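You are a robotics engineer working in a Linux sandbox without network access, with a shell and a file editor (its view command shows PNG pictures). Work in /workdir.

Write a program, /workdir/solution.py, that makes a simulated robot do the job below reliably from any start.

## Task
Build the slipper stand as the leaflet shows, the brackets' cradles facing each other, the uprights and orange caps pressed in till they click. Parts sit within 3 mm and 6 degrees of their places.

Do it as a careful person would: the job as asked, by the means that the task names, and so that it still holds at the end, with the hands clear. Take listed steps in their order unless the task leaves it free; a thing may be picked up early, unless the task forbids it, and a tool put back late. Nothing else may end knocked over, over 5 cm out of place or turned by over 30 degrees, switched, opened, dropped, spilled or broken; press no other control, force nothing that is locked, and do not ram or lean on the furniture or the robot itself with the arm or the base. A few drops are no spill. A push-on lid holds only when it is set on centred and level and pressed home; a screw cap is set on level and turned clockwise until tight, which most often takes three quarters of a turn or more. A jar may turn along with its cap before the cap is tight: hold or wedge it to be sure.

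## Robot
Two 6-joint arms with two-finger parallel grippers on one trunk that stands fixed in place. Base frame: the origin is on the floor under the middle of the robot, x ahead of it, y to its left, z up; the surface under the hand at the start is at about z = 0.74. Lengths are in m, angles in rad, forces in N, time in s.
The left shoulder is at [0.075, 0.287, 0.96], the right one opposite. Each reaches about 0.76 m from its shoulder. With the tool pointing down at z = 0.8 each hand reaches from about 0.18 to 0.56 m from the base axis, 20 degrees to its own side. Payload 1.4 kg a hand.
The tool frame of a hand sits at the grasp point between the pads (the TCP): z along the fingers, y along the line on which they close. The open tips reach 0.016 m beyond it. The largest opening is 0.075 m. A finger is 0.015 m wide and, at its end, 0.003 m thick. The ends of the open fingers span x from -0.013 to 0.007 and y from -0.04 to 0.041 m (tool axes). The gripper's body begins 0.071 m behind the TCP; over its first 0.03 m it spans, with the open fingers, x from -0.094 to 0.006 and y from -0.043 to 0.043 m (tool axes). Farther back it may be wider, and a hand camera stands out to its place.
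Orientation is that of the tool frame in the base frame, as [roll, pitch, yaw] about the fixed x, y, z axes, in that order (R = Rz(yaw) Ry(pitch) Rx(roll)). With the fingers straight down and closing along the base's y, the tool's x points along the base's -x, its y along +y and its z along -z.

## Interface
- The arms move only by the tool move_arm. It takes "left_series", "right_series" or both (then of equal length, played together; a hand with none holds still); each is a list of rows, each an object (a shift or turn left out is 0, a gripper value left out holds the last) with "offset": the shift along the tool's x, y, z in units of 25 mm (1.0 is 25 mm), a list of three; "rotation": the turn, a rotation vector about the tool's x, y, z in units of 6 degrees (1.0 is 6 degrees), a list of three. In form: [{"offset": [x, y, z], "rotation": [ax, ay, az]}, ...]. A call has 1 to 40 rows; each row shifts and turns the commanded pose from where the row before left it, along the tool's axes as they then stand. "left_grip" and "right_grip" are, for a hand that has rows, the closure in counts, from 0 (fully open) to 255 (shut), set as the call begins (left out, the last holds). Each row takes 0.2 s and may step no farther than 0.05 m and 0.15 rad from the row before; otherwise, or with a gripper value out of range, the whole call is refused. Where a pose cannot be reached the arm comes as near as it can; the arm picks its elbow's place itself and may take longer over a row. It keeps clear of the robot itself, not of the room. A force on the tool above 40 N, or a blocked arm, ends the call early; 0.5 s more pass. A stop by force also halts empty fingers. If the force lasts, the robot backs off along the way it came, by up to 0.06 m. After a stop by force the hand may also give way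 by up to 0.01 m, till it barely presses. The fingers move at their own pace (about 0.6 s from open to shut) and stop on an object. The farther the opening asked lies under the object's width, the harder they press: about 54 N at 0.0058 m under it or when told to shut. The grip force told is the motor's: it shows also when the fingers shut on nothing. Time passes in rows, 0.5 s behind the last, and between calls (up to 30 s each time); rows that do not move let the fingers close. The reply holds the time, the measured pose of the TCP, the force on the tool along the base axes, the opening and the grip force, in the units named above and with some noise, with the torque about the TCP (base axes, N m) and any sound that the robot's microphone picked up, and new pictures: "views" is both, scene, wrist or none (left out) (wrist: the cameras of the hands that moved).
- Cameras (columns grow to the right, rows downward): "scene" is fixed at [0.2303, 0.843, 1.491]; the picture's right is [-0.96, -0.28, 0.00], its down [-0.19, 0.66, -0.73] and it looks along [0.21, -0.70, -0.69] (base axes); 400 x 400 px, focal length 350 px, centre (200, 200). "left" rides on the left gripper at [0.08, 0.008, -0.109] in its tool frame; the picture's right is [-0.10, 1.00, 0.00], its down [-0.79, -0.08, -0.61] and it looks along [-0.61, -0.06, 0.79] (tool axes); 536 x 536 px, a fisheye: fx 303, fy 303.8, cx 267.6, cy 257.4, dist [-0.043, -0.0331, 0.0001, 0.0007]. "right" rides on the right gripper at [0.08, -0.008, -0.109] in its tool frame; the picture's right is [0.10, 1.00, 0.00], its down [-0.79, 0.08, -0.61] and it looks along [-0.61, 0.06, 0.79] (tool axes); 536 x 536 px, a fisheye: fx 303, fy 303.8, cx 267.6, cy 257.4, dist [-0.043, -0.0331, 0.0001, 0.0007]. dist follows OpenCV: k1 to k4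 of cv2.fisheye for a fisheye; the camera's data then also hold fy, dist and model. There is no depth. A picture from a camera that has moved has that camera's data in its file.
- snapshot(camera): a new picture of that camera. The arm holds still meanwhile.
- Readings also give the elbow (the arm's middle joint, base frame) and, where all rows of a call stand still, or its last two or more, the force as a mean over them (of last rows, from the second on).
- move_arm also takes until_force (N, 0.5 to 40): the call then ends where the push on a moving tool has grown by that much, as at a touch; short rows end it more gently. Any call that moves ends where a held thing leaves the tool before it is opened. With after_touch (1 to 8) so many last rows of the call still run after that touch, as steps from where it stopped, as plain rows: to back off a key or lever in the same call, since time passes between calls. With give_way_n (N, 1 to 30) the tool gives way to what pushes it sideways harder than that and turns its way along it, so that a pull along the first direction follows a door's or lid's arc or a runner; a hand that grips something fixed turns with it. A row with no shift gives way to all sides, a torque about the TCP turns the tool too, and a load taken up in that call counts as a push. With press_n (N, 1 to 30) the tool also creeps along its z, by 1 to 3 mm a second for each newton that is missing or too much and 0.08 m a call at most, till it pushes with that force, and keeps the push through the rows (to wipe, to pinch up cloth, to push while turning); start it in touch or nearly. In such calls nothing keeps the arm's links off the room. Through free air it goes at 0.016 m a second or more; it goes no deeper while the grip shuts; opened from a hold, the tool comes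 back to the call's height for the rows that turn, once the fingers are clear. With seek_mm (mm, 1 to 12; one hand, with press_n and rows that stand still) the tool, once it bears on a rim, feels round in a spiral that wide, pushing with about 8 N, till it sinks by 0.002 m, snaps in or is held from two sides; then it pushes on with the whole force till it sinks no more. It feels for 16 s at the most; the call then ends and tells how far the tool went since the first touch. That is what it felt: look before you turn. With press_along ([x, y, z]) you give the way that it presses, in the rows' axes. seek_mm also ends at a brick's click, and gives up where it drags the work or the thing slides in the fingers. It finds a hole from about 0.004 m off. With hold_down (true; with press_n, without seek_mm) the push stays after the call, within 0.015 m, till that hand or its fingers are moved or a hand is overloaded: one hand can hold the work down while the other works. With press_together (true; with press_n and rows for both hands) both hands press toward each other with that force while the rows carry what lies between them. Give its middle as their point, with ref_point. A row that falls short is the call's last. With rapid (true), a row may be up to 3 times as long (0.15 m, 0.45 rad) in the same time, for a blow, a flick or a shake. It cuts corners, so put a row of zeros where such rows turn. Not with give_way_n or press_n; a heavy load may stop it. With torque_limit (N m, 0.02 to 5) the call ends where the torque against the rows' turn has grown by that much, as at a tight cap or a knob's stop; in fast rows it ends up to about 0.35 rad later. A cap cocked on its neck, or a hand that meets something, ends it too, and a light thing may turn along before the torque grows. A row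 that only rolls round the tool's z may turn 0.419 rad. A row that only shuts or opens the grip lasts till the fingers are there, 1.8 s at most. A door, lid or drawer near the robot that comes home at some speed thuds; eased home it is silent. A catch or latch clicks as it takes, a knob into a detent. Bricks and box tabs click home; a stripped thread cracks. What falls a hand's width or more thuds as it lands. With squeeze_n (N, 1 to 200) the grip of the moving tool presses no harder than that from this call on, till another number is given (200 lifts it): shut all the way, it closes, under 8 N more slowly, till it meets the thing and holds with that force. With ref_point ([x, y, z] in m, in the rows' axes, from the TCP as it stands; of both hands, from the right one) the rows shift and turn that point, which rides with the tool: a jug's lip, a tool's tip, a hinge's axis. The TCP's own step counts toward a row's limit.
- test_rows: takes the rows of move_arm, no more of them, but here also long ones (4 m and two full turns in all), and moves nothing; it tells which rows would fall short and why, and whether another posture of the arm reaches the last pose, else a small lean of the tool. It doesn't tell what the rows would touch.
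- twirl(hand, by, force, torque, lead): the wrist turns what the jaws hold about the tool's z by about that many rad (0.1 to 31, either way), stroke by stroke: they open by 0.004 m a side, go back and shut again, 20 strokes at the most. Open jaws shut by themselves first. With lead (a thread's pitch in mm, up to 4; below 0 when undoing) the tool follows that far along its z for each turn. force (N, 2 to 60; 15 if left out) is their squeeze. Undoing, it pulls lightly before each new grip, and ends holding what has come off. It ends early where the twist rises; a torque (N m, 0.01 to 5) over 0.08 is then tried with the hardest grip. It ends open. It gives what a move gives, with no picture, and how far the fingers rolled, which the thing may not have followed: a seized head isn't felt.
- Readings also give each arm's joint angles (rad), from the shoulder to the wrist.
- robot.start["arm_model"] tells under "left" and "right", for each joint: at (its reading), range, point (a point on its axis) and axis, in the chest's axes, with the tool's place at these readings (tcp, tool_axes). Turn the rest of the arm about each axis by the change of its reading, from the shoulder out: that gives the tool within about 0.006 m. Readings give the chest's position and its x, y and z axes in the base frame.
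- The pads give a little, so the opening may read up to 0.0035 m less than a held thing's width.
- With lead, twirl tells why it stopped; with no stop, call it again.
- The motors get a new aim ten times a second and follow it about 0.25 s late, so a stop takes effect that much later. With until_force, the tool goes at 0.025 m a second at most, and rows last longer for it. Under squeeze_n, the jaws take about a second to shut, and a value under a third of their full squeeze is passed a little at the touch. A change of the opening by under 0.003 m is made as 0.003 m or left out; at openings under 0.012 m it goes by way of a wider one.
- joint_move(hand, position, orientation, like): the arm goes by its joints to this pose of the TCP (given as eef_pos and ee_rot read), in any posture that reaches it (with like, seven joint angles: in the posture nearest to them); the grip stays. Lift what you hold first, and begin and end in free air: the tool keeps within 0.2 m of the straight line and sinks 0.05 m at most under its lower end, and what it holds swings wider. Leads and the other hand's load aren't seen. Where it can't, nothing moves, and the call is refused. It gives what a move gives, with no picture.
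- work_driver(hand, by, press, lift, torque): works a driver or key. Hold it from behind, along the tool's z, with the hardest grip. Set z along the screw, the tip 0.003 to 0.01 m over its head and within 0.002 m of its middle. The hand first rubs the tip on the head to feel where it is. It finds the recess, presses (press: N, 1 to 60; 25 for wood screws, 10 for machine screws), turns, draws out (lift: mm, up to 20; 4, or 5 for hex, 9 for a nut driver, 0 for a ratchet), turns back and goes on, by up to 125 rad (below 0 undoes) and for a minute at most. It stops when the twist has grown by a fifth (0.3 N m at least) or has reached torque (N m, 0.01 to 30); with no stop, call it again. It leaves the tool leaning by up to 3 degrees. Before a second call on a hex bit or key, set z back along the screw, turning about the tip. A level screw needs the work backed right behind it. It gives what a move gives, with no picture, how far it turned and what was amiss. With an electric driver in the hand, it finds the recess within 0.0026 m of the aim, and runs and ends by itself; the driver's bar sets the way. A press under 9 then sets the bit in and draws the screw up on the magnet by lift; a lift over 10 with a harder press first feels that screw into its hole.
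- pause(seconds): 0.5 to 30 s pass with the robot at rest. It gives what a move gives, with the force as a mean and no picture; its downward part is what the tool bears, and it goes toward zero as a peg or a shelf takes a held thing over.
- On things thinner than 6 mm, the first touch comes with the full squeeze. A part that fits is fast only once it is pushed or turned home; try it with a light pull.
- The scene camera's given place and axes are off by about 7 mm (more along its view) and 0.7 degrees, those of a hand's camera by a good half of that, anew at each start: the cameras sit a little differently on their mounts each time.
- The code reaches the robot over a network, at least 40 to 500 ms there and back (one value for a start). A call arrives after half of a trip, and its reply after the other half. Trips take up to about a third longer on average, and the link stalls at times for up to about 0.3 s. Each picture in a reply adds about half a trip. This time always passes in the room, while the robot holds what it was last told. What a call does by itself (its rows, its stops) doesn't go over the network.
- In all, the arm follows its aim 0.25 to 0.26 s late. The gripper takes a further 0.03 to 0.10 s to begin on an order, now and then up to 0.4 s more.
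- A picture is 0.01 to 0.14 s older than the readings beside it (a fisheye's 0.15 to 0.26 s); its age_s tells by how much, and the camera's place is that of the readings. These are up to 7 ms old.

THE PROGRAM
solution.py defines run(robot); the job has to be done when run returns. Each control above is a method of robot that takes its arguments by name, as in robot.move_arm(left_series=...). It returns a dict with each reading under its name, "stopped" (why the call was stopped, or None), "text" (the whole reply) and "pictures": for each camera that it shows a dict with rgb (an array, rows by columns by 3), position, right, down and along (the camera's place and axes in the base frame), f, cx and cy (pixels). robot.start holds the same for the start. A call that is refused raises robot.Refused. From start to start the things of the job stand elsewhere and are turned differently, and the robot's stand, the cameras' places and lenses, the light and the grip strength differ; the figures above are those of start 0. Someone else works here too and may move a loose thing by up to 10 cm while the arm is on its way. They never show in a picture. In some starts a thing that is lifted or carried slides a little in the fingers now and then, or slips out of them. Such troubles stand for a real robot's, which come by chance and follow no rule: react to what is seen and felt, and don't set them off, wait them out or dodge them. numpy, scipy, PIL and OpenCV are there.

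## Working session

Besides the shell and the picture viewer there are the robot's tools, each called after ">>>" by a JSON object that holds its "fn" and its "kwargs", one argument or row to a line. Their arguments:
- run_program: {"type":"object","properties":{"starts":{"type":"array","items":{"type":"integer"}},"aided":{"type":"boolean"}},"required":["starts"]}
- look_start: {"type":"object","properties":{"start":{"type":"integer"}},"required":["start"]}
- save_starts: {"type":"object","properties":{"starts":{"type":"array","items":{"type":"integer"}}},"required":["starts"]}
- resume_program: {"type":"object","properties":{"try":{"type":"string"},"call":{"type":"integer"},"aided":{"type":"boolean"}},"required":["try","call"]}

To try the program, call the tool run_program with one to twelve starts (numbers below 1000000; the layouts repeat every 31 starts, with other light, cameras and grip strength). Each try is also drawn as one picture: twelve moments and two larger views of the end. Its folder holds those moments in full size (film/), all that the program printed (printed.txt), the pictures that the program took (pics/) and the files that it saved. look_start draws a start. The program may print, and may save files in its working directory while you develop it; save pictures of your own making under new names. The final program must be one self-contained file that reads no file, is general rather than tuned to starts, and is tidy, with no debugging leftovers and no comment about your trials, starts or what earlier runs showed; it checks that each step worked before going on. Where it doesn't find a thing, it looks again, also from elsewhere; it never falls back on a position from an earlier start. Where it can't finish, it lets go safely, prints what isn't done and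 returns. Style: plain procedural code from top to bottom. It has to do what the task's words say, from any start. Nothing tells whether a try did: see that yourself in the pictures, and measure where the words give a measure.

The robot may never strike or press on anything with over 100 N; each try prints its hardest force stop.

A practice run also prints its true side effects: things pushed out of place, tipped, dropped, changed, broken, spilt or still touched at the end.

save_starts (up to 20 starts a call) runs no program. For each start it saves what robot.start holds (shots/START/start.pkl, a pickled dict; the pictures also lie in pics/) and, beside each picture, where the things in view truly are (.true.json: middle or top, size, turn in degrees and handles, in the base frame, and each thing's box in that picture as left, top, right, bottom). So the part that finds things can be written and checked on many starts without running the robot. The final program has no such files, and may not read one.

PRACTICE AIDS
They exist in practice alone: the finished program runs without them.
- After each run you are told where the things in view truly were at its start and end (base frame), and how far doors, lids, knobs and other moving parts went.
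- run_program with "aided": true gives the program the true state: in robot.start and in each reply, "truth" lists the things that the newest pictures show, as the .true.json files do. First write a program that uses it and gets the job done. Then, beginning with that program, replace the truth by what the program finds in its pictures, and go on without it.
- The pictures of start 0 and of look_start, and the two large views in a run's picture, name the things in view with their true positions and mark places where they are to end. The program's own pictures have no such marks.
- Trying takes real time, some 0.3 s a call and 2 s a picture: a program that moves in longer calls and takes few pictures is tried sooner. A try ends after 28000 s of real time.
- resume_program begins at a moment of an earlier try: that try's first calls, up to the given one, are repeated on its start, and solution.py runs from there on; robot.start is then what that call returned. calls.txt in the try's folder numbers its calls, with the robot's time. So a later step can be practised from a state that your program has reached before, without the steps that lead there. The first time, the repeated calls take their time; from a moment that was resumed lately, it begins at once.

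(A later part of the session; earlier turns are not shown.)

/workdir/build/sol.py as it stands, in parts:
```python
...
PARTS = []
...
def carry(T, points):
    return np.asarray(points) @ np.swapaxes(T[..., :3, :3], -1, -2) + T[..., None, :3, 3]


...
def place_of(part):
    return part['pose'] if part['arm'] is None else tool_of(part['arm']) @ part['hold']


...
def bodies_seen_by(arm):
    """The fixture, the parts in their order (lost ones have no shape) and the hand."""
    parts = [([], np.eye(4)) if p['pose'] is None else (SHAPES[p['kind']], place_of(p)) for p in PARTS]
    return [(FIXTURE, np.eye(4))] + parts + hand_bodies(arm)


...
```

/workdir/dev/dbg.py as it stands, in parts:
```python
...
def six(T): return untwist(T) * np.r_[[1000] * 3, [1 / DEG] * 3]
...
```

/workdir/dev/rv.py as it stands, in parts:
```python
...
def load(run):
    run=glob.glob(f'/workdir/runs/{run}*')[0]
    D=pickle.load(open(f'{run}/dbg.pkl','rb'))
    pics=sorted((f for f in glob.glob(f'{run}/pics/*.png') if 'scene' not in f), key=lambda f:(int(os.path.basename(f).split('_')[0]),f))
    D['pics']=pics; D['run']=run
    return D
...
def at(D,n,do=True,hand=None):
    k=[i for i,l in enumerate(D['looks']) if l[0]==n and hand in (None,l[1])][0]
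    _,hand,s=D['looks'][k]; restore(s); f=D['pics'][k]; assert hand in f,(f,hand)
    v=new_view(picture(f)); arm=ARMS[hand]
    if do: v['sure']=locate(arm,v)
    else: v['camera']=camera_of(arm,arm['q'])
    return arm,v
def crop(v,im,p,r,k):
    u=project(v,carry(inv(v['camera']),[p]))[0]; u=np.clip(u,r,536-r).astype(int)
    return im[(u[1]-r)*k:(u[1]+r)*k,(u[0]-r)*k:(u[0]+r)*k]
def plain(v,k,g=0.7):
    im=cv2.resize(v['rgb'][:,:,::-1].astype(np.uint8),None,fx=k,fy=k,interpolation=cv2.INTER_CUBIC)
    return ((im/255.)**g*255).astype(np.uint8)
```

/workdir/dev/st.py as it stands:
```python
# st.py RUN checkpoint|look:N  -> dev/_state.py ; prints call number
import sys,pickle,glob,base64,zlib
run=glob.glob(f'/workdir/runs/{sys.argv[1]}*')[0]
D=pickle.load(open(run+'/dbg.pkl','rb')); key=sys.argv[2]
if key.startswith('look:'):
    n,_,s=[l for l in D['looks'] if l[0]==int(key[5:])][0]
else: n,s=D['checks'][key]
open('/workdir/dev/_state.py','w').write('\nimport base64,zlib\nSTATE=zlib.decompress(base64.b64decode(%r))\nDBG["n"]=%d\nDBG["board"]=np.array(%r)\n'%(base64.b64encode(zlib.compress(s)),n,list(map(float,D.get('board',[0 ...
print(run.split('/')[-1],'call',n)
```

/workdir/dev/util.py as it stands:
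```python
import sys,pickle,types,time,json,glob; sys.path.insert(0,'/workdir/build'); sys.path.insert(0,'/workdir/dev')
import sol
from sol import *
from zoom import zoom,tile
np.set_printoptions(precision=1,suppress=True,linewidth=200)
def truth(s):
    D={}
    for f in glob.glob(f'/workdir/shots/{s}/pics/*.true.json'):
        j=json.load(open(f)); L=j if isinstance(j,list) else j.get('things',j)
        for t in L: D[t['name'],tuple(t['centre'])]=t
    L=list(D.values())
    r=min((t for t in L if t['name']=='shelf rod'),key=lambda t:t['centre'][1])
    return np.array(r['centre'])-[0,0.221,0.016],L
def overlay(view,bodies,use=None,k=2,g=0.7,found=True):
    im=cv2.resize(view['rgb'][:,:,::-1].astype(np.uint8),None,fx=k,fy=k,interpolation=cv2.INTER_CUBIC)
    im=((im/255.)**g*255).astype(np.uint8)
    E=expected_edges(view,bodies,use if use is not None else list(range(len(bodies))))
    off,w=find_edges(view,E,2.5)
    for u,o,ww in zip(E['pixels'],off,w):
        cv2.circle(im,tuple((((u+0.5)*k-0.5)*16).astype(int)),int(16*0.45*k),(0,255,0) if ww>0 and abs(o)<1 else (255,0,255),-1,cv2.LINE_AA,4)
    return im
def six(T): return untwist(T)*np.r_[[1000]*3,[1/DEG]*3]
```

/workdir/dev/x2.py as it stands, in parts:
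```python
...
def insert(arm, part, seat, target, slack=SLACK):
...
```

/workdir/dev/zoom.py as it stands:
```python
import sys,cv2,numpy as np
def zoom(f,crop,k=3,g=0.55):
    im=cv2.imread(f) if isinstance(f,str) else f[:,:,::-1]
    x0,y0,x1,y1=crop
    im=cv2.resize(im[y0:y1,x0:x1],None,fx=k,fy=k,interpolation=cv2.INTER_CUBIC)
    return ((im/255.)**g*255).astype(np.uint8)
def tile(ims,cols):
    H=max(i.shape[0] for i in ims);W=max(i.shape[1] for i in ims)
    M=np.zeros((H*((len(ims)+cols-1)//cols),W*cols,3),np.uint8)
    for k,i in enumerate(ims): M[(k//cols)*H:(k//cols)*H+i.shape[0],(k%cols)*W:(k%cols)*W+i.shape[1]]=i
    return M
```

>>> {"fn": "resume_program", "kwargs": {
  "try": "007_start1",
  "call": 26
}}

```text
start 1: the program ran to its end; ended at 191 s after 58 calls; force stops 0; side effects: rack upright is still touched; picture: runs/008_start1/film.png
truly, at the start (base frame, m): side bracket middle [0.455, -0.155, 0.772], turned -90.0 degrees; side bracket middle [0.455, -0.214, 0.772], turned 90.0 degrees; shelf rod middle [0.42, 0.281, 0.768], turned 0.0 degrees; shelf rod middle [0.42, 0.336, 0.768], turned 0.0 degrees; shelf rod middle [0.42, 0.391, 0.768], turned 0.0 degrees; shelf rod middle [0.42, 0.446, 0.768], turned 0.0 degrees; upright tube middle [0.455, -0.285, 0.827], turned -90.0 degrees; upright tube middle [0.455, -0.345, 0.827], turned -90.0 degrees; upright tube middle [0.535, -0.285, 0.827], turned -90.0 degrees; upright tube middle [0.535, -0.345, 0.827], turned -90.0 degrees; corner cap middle [0.317, -0.186, 0.764], turned 38.0 degrees; corner cap middle [0.404, -0.314, 0.764], turned -165.0 degrees; corner cap middle [0.332, -0.363, 0.764], turned 177.0 degrees; corner cap middle [0.316, -0.293, 0.764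], turned 69.0 degrees; slipper stand bottom middle [0.45, 0.06, 0.775], turned -90.0 degrees; slipper stand board middle [0.42, 0.06, 0.755], turned -90.0 degrees
truly, at the end (base frame, m): side bracket middle [0.455, -0.156, 0.772], turned -90.0 degrees; side bracket middle [0.455, -0.214, 0.772], turned 90.0 degrees; shelf rod middle [0.42, 0.281, 0.768], turned 0.0 degrees; shelf rod middle [0.42, 0.336, 0.768], turned 0.0 degrees; shelf rod middle [0.42, 0.391, 0.768], turned 0.0 degrees; shelf rod middle [0.42, 0.446, 0.768], turned 0.0 degrees; upright tube middle [0.359, -0.092, 0.886], turned -72.0 degrees; upright tube middle [0.455, -0.345, 0.827], turned -90.0 degrees; upright tube middle [0.535, -0.285, 0.827], turned -90.0 degrees; upright tube middle [0.535, -0.345, 0.827], turned -90.0 degrees; corner cap middle [0.317, -0.186, 0.764], turned 38.0 degrees; corner cap middle [0.404, -0.314, 0.764], turned -165.0 degrees; corner cap middle [0.332, -0.363, 0.764], turned 177.0 degrees; corner cap middle [0.316, -0.293, 0.764], turned 69.0 degrees; slipper stand bottom middle [0.453, 0.06, 0.775], turned -89.0 degrees; slipper stand board middle [0.42, 0.06, 0.755], turned -90.0 degrees
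1 -0. ] +- [0.7 0.3 0.6 0.3 0.3 0.6]
[68 149s] before [-1.   2.5 -2.9  0.2 -0.6  0.7]
[69 168s] TEXT move_arm the right tool went since the first touch: [-0.0002, -0.0003, 0.0]
[69 168s] after [-4.2  0.3  2.1  0.7  2.1 -0.1] [-2.9 -4.4  6.8] None
[70 168s] look right True 398 0.74 jump [-0.3  0.7 -1.1  0.1  0.1  0.2]
[70 168s] refit tube held 63 0.92 [ 0.1  0.   0.1 -0.  -0.3 -0. ] +- [0.7 0.3 0.6 0.4 0.4 0.6]
[70 168s] seen [-4.8  0.   0.6  0.5  2.2  0.1]
[71 169s] resynced [-4.6  2.6 -1.   0.8  2.1  0. ] [-1.1 -1.1  0.8]
[72 171s] out [  0.2   0.3 -15.2  -0.2   0.1   0.2] [ 0.  -0.5 -2.1]
[72 171s] === OFFSET (-4, 4)
[73 171s] look right True 397 0.75 jump [ 0.3 -2.   1.2 -0.3 -0.2 -0.3]
[73 171s] refit tube held 65 0.85 [-0.2  0.   0.2  0.1  0.1  0. ] +- [0.7 0.3 0.6 0.3 0.4 0.6]
[74 172s]   nudge [-3.8  1.3 -9.4 -0.3  0.1 -0.1] daim [ 21  76  36 -47  -9  33] dq [ 7 11 10 -7 -4  2] F [-0.5 -1.2  0.9]
[75 173s]   nudge [ 0.4  1.5 -3.3  0.1 -0.6 -0.3] daim [  3   6   3 -10  -1   3] dq [ 0 12 -1 -6 -3  1] F [-0.2 -0.9  0.6]
[76 174s]   nudge [ 0.9  1.5  1.2  0.2 -0.9 -0.1] daim [  1 -53 -33  -4  32   2] dq [  0  -3  -3 -13   3   3] F [ 2.   1.  -1.1]
[77 174s]   nudge [-2.5 -1.8  0.8 -0.5 -0.  -0. ] daim [ 2  0  0 44  0  3] dq [ 2  0  0  5  0 -1] F [ 0.4 -0.9 -2.7]
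[78 175s]   nudge [-1.3 -1.4  0.1 -0.3 -0.2 -0.2] daim [ 0 51  0  6  0  3] dq [ 0  3  0 10 -1  9] F [-3.2 -3.6 -0.4]
[79 176s]   nudge [ 1.2  0.8  0.2  0.2 -0.5  0.4] daim [ 0  0 -3  0  1  0] dq [ 0 -1  1  3  0  0] F [-2.6 -3.9 -0.3]
[80 176s] look right True 397 0.74 jump [-1.   0.4  0.  -0.   0.2  0.2]
[80 176s] refit tube held 68 0.81 [-0.1  0.   0.   0.  -0.   0. ] +- [0.7 0.3 0.6 0.4 0.4 0.6]
[80 176s] before [ 4.3 -3.1 -4.   0.4 -0.3  0.6]
[81 188s] TEXT move_arm the right tool went since the first touch: [0.0096, -0.0041, -0.0191] / stopped in row 2 (right hand): it sank and bears again, or is held from two sides; the commanded pose is now the measured one
[81 188s] after [-5.7  6.2 18.9  2.3 -0.1  0.6] [-0.5  1.2  3.2] stopped in row 2 (right hand): it sank and bears again, or is held from two sides; the commanded pose is now the measured one
[82 188s] look right True 389 0.46 jump [-0.1 -0.7  0.1 -0.2 -0.  -0.1]
[82 188s] refit tube held 53 0.87 [ 0.6 -0.  -0.1 -0.1 -1.4 -0.1] +- [0.8 0.4 0.7 0.4 0.5 0.6]
[82 188s] seen [-5.5  3.4 18.7  0.9 -0.5  0.6]
[83 189s] resynced [-5.2  4.3 18.4  0.8 -0.5  0.4] [-1.6 -0.6  1.7]
[84 191s] out [  0.3   1.4 -14.6   0.4  -0.3   0.2] [ 0.3  0.1 -2.9]
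```

```bash
cd /workdir && grep -v "nudge\|refit" runs/008_start1/printed.txt | cut -c1-260
```

```text
[26 0s] === OFFSET (0, 0)
[27 0s] look right True 385 0.71 jump [ 0.3  0.5  0.9 -0.  -0.2  0. ]
[31 50s] look right True 382 0.72 jump [-0.1 -0.   0.6 -0.1 -0.1 -0. ]
[31 50s] before [ 0.7 -1.7 -3.4 -0.2 -0.1  0.2]
[32 69s] TEXT move_arm the right tool went since the first touch: [0.0009, -0.0013, 0.0]
[32 69s] after [-6.1 -5.4  0.7  0.5  3.6 -0.6] [-3.4 -4.4  7. ] None
[33 69s] look right True 373 0.78 jump [-0.4  1.8 -0.7  0.2  0.1  0.2]
[33 69s] seen [-6.8 -4.6  0.4  0.4  3.6 -0.5]
[34 70s] resynced [-6.7 -1.1 -1.8  0.8  3.6 -0.6] [-1.5 -1.3  1. ]
[35 72s] out [  1.4   0.8 -13.4   0.3  -0.3   0.1] [-1.9 -0.4 -2.7]
[35 72s] === OFFSET (3, 0)
[36 72s] look right True 385 0.75 jump [-0.2 -2.4  2.1 -0.4 -0.2 -0.4]
[41 76s] look right True 385 0.79 jump [-0.1 -0.8 -0.5 -0.2  0.   0.1]
[41 76s] before [-3.1 -1.3 -3.7 -0.2 -0.6  0.3]
[42 95s] TEXT move_arm the right tool went since the first touch: [-0.0013, 0.0016, -0.0002]
[42 95s] after [-0.9 -0.1  1.   4.1  1.3 -1.1] [-1.2 -5.5  7.3] None
[43 95s] look right True 381 0.83 jump [-1.5  2.1 -1.2  0.3  0.4  0.2]
[43 95s] seen [-2.8  0.6 -0.1  3.7  1.7 -0.9]
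[44 96s] resynced [-3.4  3.7 -2.7  4.1  1.8 -1.1] [-0.6 -0.4  0.8]
[45 98s] out [  2.    0.9 -12.2   0.4  -0.5  -0.1] [ 3.2  4.4 -0.9]
[45 98s] === OFFSET (0, 3)
[46 98s] look right True 394 0.77 jump [ 0.6 -2.2  1.7 -0.3 -0.3 -0.3]
[49 100s] look right True 390 0.79 jump [-0.  -0.3 -0.8 -0.1  0.1  0.1]
[49 100s] before [ 0.3 -4.  -3.5 -0.1 -0.4 -0.2]
[50 118s] TEXT move_arm the right tool went since the first touch: [-0.0005, -0.0002, -0.0003]
[50 118s] after [ 1.4 -4.4  1.   1.2  1.1 -0.9] [-1.6 -4.   7.2] None
[51 118s] look right True 389 0.71 jump [-1.5  1.4 -0.8  0.2  0.4  0.2]
[51 118s] seen [-0.6 -5.1 -0.3  0.4  1.2 -0.6]
[52 119s] resynced [-1.7 -2.7 -2.3  0.6  1.4 -0.7] [-0.5 -2.1  0.4]
[53 120s] out [  0.5   0.7 -13.3   0.1  -0.3  -0. ] [-0.5  0.7 -3.1]
[53 120s] === OFFSET (-3, 0)
[54 120s] look right True 398 0.57 jump [ 1.  -1.6  1.8 -0.2 -0.4 -0.3]
[58 123s] look right True 397 0.80 jump [ 0.4 -0.6  1.1 -0.1 -0.2 -0.1]
[58 123s] before [ 2.6 -1.  -2.6  0.1 -0.7  0.3]
[59 142s] TEXT move_arm the right tool went since the first touch: [0.0001, -0.0006, -0.0001]
[59 142s] after [-3.6 -7.   2.3 -0.3  3.   0.5] [-3.2 -4.9  7. ] None
[60 142s] look right True 381 0.73 jump [-0.8  2.  -1.3  0.3  0.3  0.3]
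[60 142s] seen [-4.4 -6.5  0.8 -0.6  2.8  0.8]
[61 143s] resynced [-3.8 -3.4 -1.3 -0.3  2.7  0.6] [-0.4 -0.8  0.3]
[62 145s] out [ -0.3  -0.7 -16.4  -0.1   0.1   0. ] [-1.1  0.5 -2.2]
[62 145s] === OFFSET (0, -3)
[63 145s] look right True 395 0.78 jump [ 0.1 -2.4  1.6 -0.4 -0.2 -0.2]
[68 149s] look right True 400 0.78 jump [-0.5  0.6  0.8  0.1  0.   0.1]
[68 149s] before [-1.   2.5 -2.9  0.2 -0.6  0.7]
[69 168s] TEXT move_arm the right tool went since the first touch: [-0.0002, -0.0003, 0.0]
[69 168s] after [-4.2  0.3  2.1  0.7  2.1 -0.1] [-2.9 -4.4  6.8] None
[70 168s] look right True 398 0.74 jump [-0.3  0.7 -1.1  0.1  0.1  0.2]
[70 168s] seen [-4.8  0.   0.6  0.5  2.2  0.1]
[71 169s] resynced [-4.6  2.6 -1.   0.8  2.1  0. ] [-1.1 -1.1  0.8]
[72 171s] out [  0.2   0.3 -15.2  -0.2   0.1   0.2] [ 0.  -0.5 -2.1]
[72 171s] === OFFSET (-4, 4)
[73 171s] look right True 397 0.75 jump [ 0.3 -2.   1.2 -0.3 -0.2 -0.3]
[80 176s] look right True 397 0.74 jump [-1.   0.4  0.  -0.   0.2  0.2]
[80 176s] before [ 4.3 -3.1 -4.   0.4 -0.3  0.6]
[81 188s] TEXT move_arm the right tool went since the first touch: [0.0096, -0.0041, -0.0191] / stopped in row 2 (right hand): it sank and bears again, or is held from two sides; the commanded pose is now the measured one
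[81 188s] after [-5.7  6.2 18.9  2.3 -0.1  0.6] [-0.5  1.2  3.2] stopped in row 2 (right hand): it sank and bears again, or is held from two sides; the commanded pose is now the measured one
[82 188s] look right True 389 0.46 jump [-0.1 -0.7  0.1 -0.2 -0.  -0.1]
[82 188s] seen [-5.5  3.4 18.7  0.9 -0.5  0.6]
[83 189s] resynced [-5.2  4.3 18.4  0.8 -0.5  0.4] [-1.6 -0.6  1.7]
[84 191s] out [  0.3   1.4 -14.6   0.4  -0.3   0.2] [ 0.3  0.1 -2.9]
```

```bash
cd /workdir
head -c 2500 layouts.txt; python - <<'EOF'
import sys; sys.path.insert(0,'/workdir/dev')
from util import *
for s in range(31):
    b,L=truth(s)
    out=[]
    for t in L:
        c=(np.array(t['centre'])-b)*1000
        if 'bracket' in t['name'] or 'cap' in t['name'] or 'bottom' in t['name']:
            if 'cap' in t['name'] and -150<c[0]<0 and -440<c[1]<-200 and t['tilt']<5: continue
            if 'bracket' in t['name'] and abs(c[0]-35)<3 and t['tilt']<2 and abs(abs(t['yaw'])-90)<2: continue
            if 'bottom' in t['name'] and abs(c[0]-30)<1 and abs(c[1])<1: continue
            out.append('%s(%d,%d,%d y%d t%d)'%(t['name'].split()[-1][:3],*c,t['yaw'],t['tilt']))
    print(s,(b*1000).round(),' '.join(out))
EOF
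```

```text
== start 0
   corner cap [0.024, 0.024, 0.024] (0.396 -0.195 0.764 y113 t0) (0.343 -0.085 0.764 y58 t180) (0.336 -0.179 0.764 y24 t0) (0.277 -0.136 0.764 y-152 t180)
   shelf rod [0.306, 0.012, 0.012] (0.420 0.381 0.768 y0 t8) (0.420 0.436 0.768 y0 t8) (0.420 0.491 0.768 y0 t8) (0.420 0.546 0.768 y0 t8)
   side bracket [0.025, 0.214, 0.04] (0.618 -0.089 0.752 y5 t90) (0.455 -0.114 0.772 y90 t0)
   slipper stand board [0.88, 0.34, 0.03] (0.420 0.160 0.755 y-90 t0)
   slipper stand bottom [0.324, 0.213, 0.046] (0.450 0.160 0.775 y-90 t0)
   upright tube [0.013, 0.013, 0.15] (0.455 -0.185 0.827 y-90 t0) (0.455 -0.245 0.827 y-90 t0) (0.535 -0.185 0.827 y-90 t0) (0.535 -0.245 0.827 y-90 t0)
== start 1
   corner cap [0.024, 0.024, 0.024] (0.317 -0.186 0.764 y38 t0) (0.404 -0.314 0.764 y-165 t0) (0.332 -0.363 0.764 y177 t0) (0.316 -0.293 0.764 y69 t0)
   shelf rod [0.306, 0.012, 0.012] (0.420 0.281 0.768 y0 t8) (0.420 0.336 0.768 y0 t8) (0.420 0.391 0.768 y0 t8) (0.420 0.446 0.768 y0 t8)
   side bracket [0.025, 0.214, 0.04] (0.455 -0.155 0.772 y-90 t0) (0.455 -0.214 0.772 y90 t0)
   slipper stand board [0.88, 0.34, 0.03] (0.420 0.060 0.755 y-90 t0)
   slipper stand bottom [0.324, 0.213, 0.046] (0.450 0.060 0.775 y-90 t0)
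   upright tube [0.013, 0.013, 0.15] (0.455 -0.285 0.827 y-90 t0) (0.455 -0.345 0.827 y-90 t0) (0.535 -0.285 0.827 y-90 t0) (0.535 -0.345 0.827 y-90 t0)
== start 2
   corner cap [0.024, 0.024, 0.024] (0.343 -0.121 0.764 y-32 t0) (0.383 -0.208 0.764 y-115 t0) (0.398 -0.285 0.764 y45 t0) (0.328 -0.262 0.764 y35 t0)
   shelf rod [0.306, 0.012, 0.012] (0.420 0.331 0.768 y0 t8) (0.420 0.386 0.768 y0 t8) (0.420 0.441 0.768 y0 t8) (0.420 0.496 0.768 y0 t8)
   side bracket [0.025, 0.214, 0.04] (0.238 -0.239 0.768 y8 t14) (0.455 -0.164 0.772 y90 t0)
   slipper stand board [0.88, 0.34, 0.03] (0.420 0.110 0.755 y-90 t0)
   slipper stand bottom [0.324, 0.213, 0.046] (0.450 0.110 0.775 y-90 t0)
   upright tube [0.013, 0.013, 0.15] (0.455 -0.235 0.827 y-90 t0) (0.455 -0.295 0.827 y-90 t0) (0.535 -0.235 0.827 y-90 t0) (0.535 -0.295 0.827 y-90 t0)
== start 3
   corner cap [0.024, 0.024, 0.024] (0.452 -0.205 0.764 y76 t0) (0.402 -0.147 0.764 y57 t0) (0.444 -0.310 0.764 y150 t0) (0.354 -0.319 0.764 y76 t0)
   shelf rod [0.306, 0.012, 0.012] (0.470 0.331 0.768 y0 t8) (0.470 0.386 0.768 y0 t8) (0.470 0.441 0.768 y0 t8) (0.470 0.496 0.768 y0 t8)
   side bracket [0.025, 0.214, 0.04] (0.505 -0.106 0.772 y-90 t0) (0.586 -0.165 0.770 y92 t1)
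   slipper stand board [0.88,0 [420. 160. 752.] bra(198,-249,0 y5 t90) cap(-76,-245,12 y58 t180) cap(-142,-296,12 y-152 t180)
1 [420.  60. 752.] 
2 [420. 110. 752.] bra(-182,-349,16 y8 t14)
3 [470. 110. 752.] bra(115,-275,18 y92 t1)
4 [520. -40. 752.] 
5 [520.  10. 752.] 
6 [420.  60. 752.] bra(2,-429,17 y-1 t2) cap(113,-293,12 y87 t0)
7 [420.  10. 752.] bra(101,-283,18 y-93 t1)
8 [370. 110. 752.] cap(-109,-374,12 y-15 t93)
9 [370. 110. 752.] cap(76,-312,12 y92 t0) cap(-137,-253,12 y21 t93)
10 [420. 160. 752.] 
11 [470. 160. 752.] 
12 [470.  60. 752.] bra(-164,-289,18 y-13 t10) bra(-60,-374,18 y-7 t1) cap(8,-272,12 y62 t0) cap(72,-315,12 y103 t0) cap(112,-271,12 y145 t0)
13 [520.  10. 752.] 
14 [520.  10. 752.] bra(110,-278,18 y104 t1) cap(-114,-372,12 y-11 t93) cap(-67,-516,-1 y-82 t55)
15 [370.  10. 752.] bra(104,-476,0 y-87 t90)
16 [420. 110. 752.] 
17 [370.  10. 752.] bra(125,-255,18 y89 t1) cap(76,-349,12 y87 t0)
18 [520.  10. 752.] cap(-143,-312,12 y149 t93)
19 [370.  60. 752.] 
20 [470. -40. 752.] 
21 [420.  60. 752.] cap(70,-327,12 y38 t0) cap(69,-379,12 y74 t0)
22 [520.  10. 752.] cap(-147,-394,12 y-124 t180)
23 [470.  10. 752.] bra(65,-206,20 y-94 t0) cap(77,-384,12 y-174 t0)
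24 [470. 110. 752.] 
25 [370. 110. 752.] bra(18,-202,20 y91 t0)
26 [470.  60. 752.] bra(-26,-371,18 y178 t1) cap(63,-302,12 y93 t0) cap(71,-361,12 y-47 t0) cap(36,-515,-1 y-164 t55)
27 [370. 160. 752.] 
28 [520.  10. 752.] cap(0,-431,12 y84 t0)
29 [420. 160. 752.] cap(67,-404,12 y179 t0)
30 [470. -40. 752.] bra(110,-273,18 y85 t1) cap(-111,-382,12 y47 t93)
```

```bash
cd /workdir && cat > /tmp/a.py <<'EOF'
import sys; sys.path.insert(0,'/workdir/dev')
from rv import *
D=load('007')
ims=[]
for n in (87,89,98,102):
    arm,v=at(D,n); ims.append(overlay(v,bodies_seen_by(arm),k=2)[::1,::1])
cv2.imwrite('/workdir/v/a.png',cv2.resize(tile(ims,2),None,fx=0.7,fy=0.7,interpolation=cv2.INTER_AREA))
EOF
python /tmp/a.py
```

```text
(no output)
```

View /workdir/v/a.png

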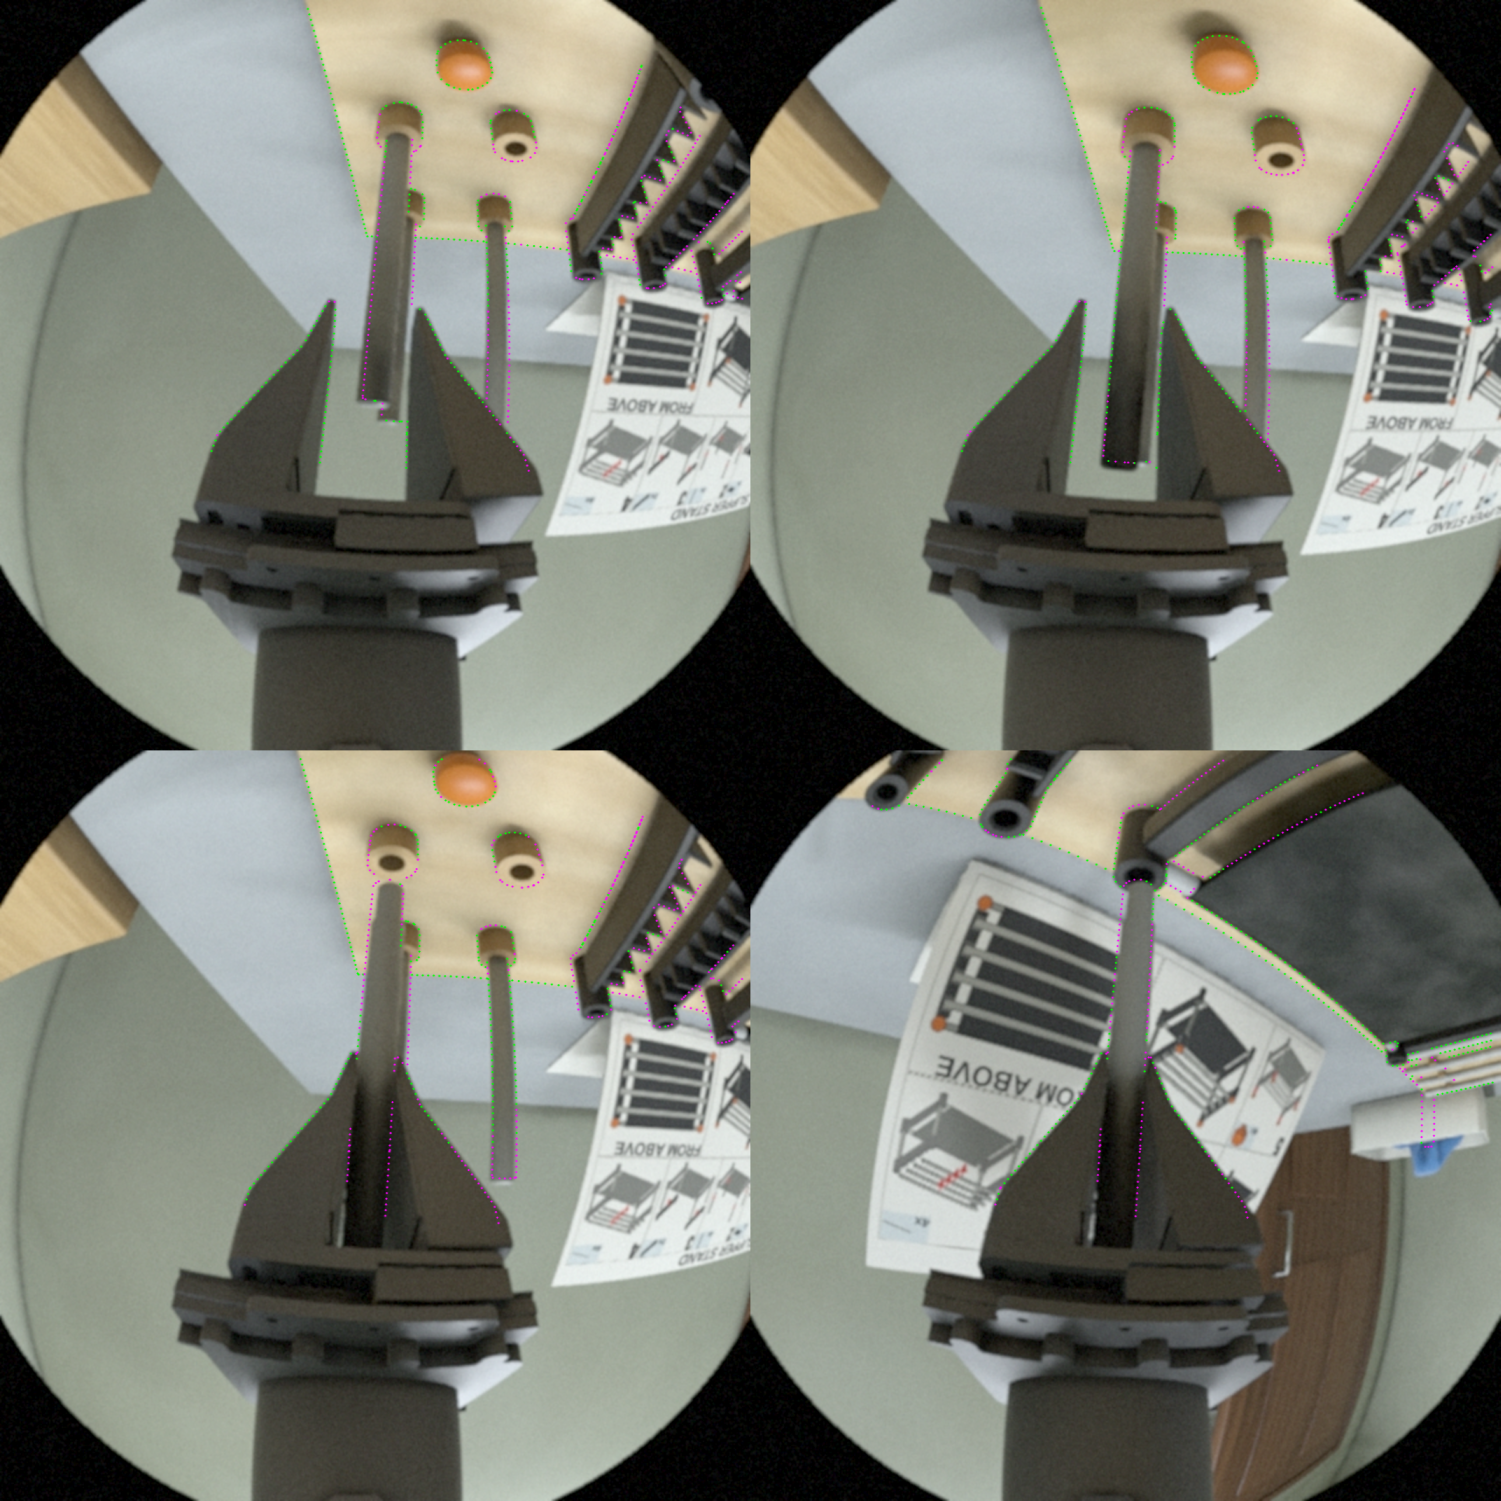

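```bash
cd /workdir && cat > /tmp/a.py <<'EOF'
import sys; sys.path.insert(0,'/workdir/dev')
from rv import *
D=load('007')
ims=[]
for n in (89,98,102):
    arm,v=at(D,n); p=carry(place_of(PARTS[1]),[(0,0,-0.04)])[0]
    ims.append(crop(v,plain(v,4),p,70,4)); ims.append(crop(v,overlay(v,bodies_seen_by(arm),k=4),p,70,4))
    print(six(PARTS[1].get('hold',np.eye(4))), arm['width'], arm['errors'][12:18]*1000)
cv2.imwrite('/workdir/v/a.png',tile(ims[::2]+ims[1::2],3))
EOF
python /tmp/a.py
```

```text
[0. 0. 0. 0. 0. 0.] 0.0278 [ 0.7  2.4 -2.4  2.  -7.1 -1.9]
[   9.3    0.    14.6  -12.3 -140.1    4.4] 0.0119 [ 0.7  2.4 -2.4  1.8 -7.2 -2. ]
[   9.3    0.    14.6  -12.3 -140.1    4.4] 0.0119 [ 0.8  2.4 -2.6  1.  -7.6 -2.2]
```

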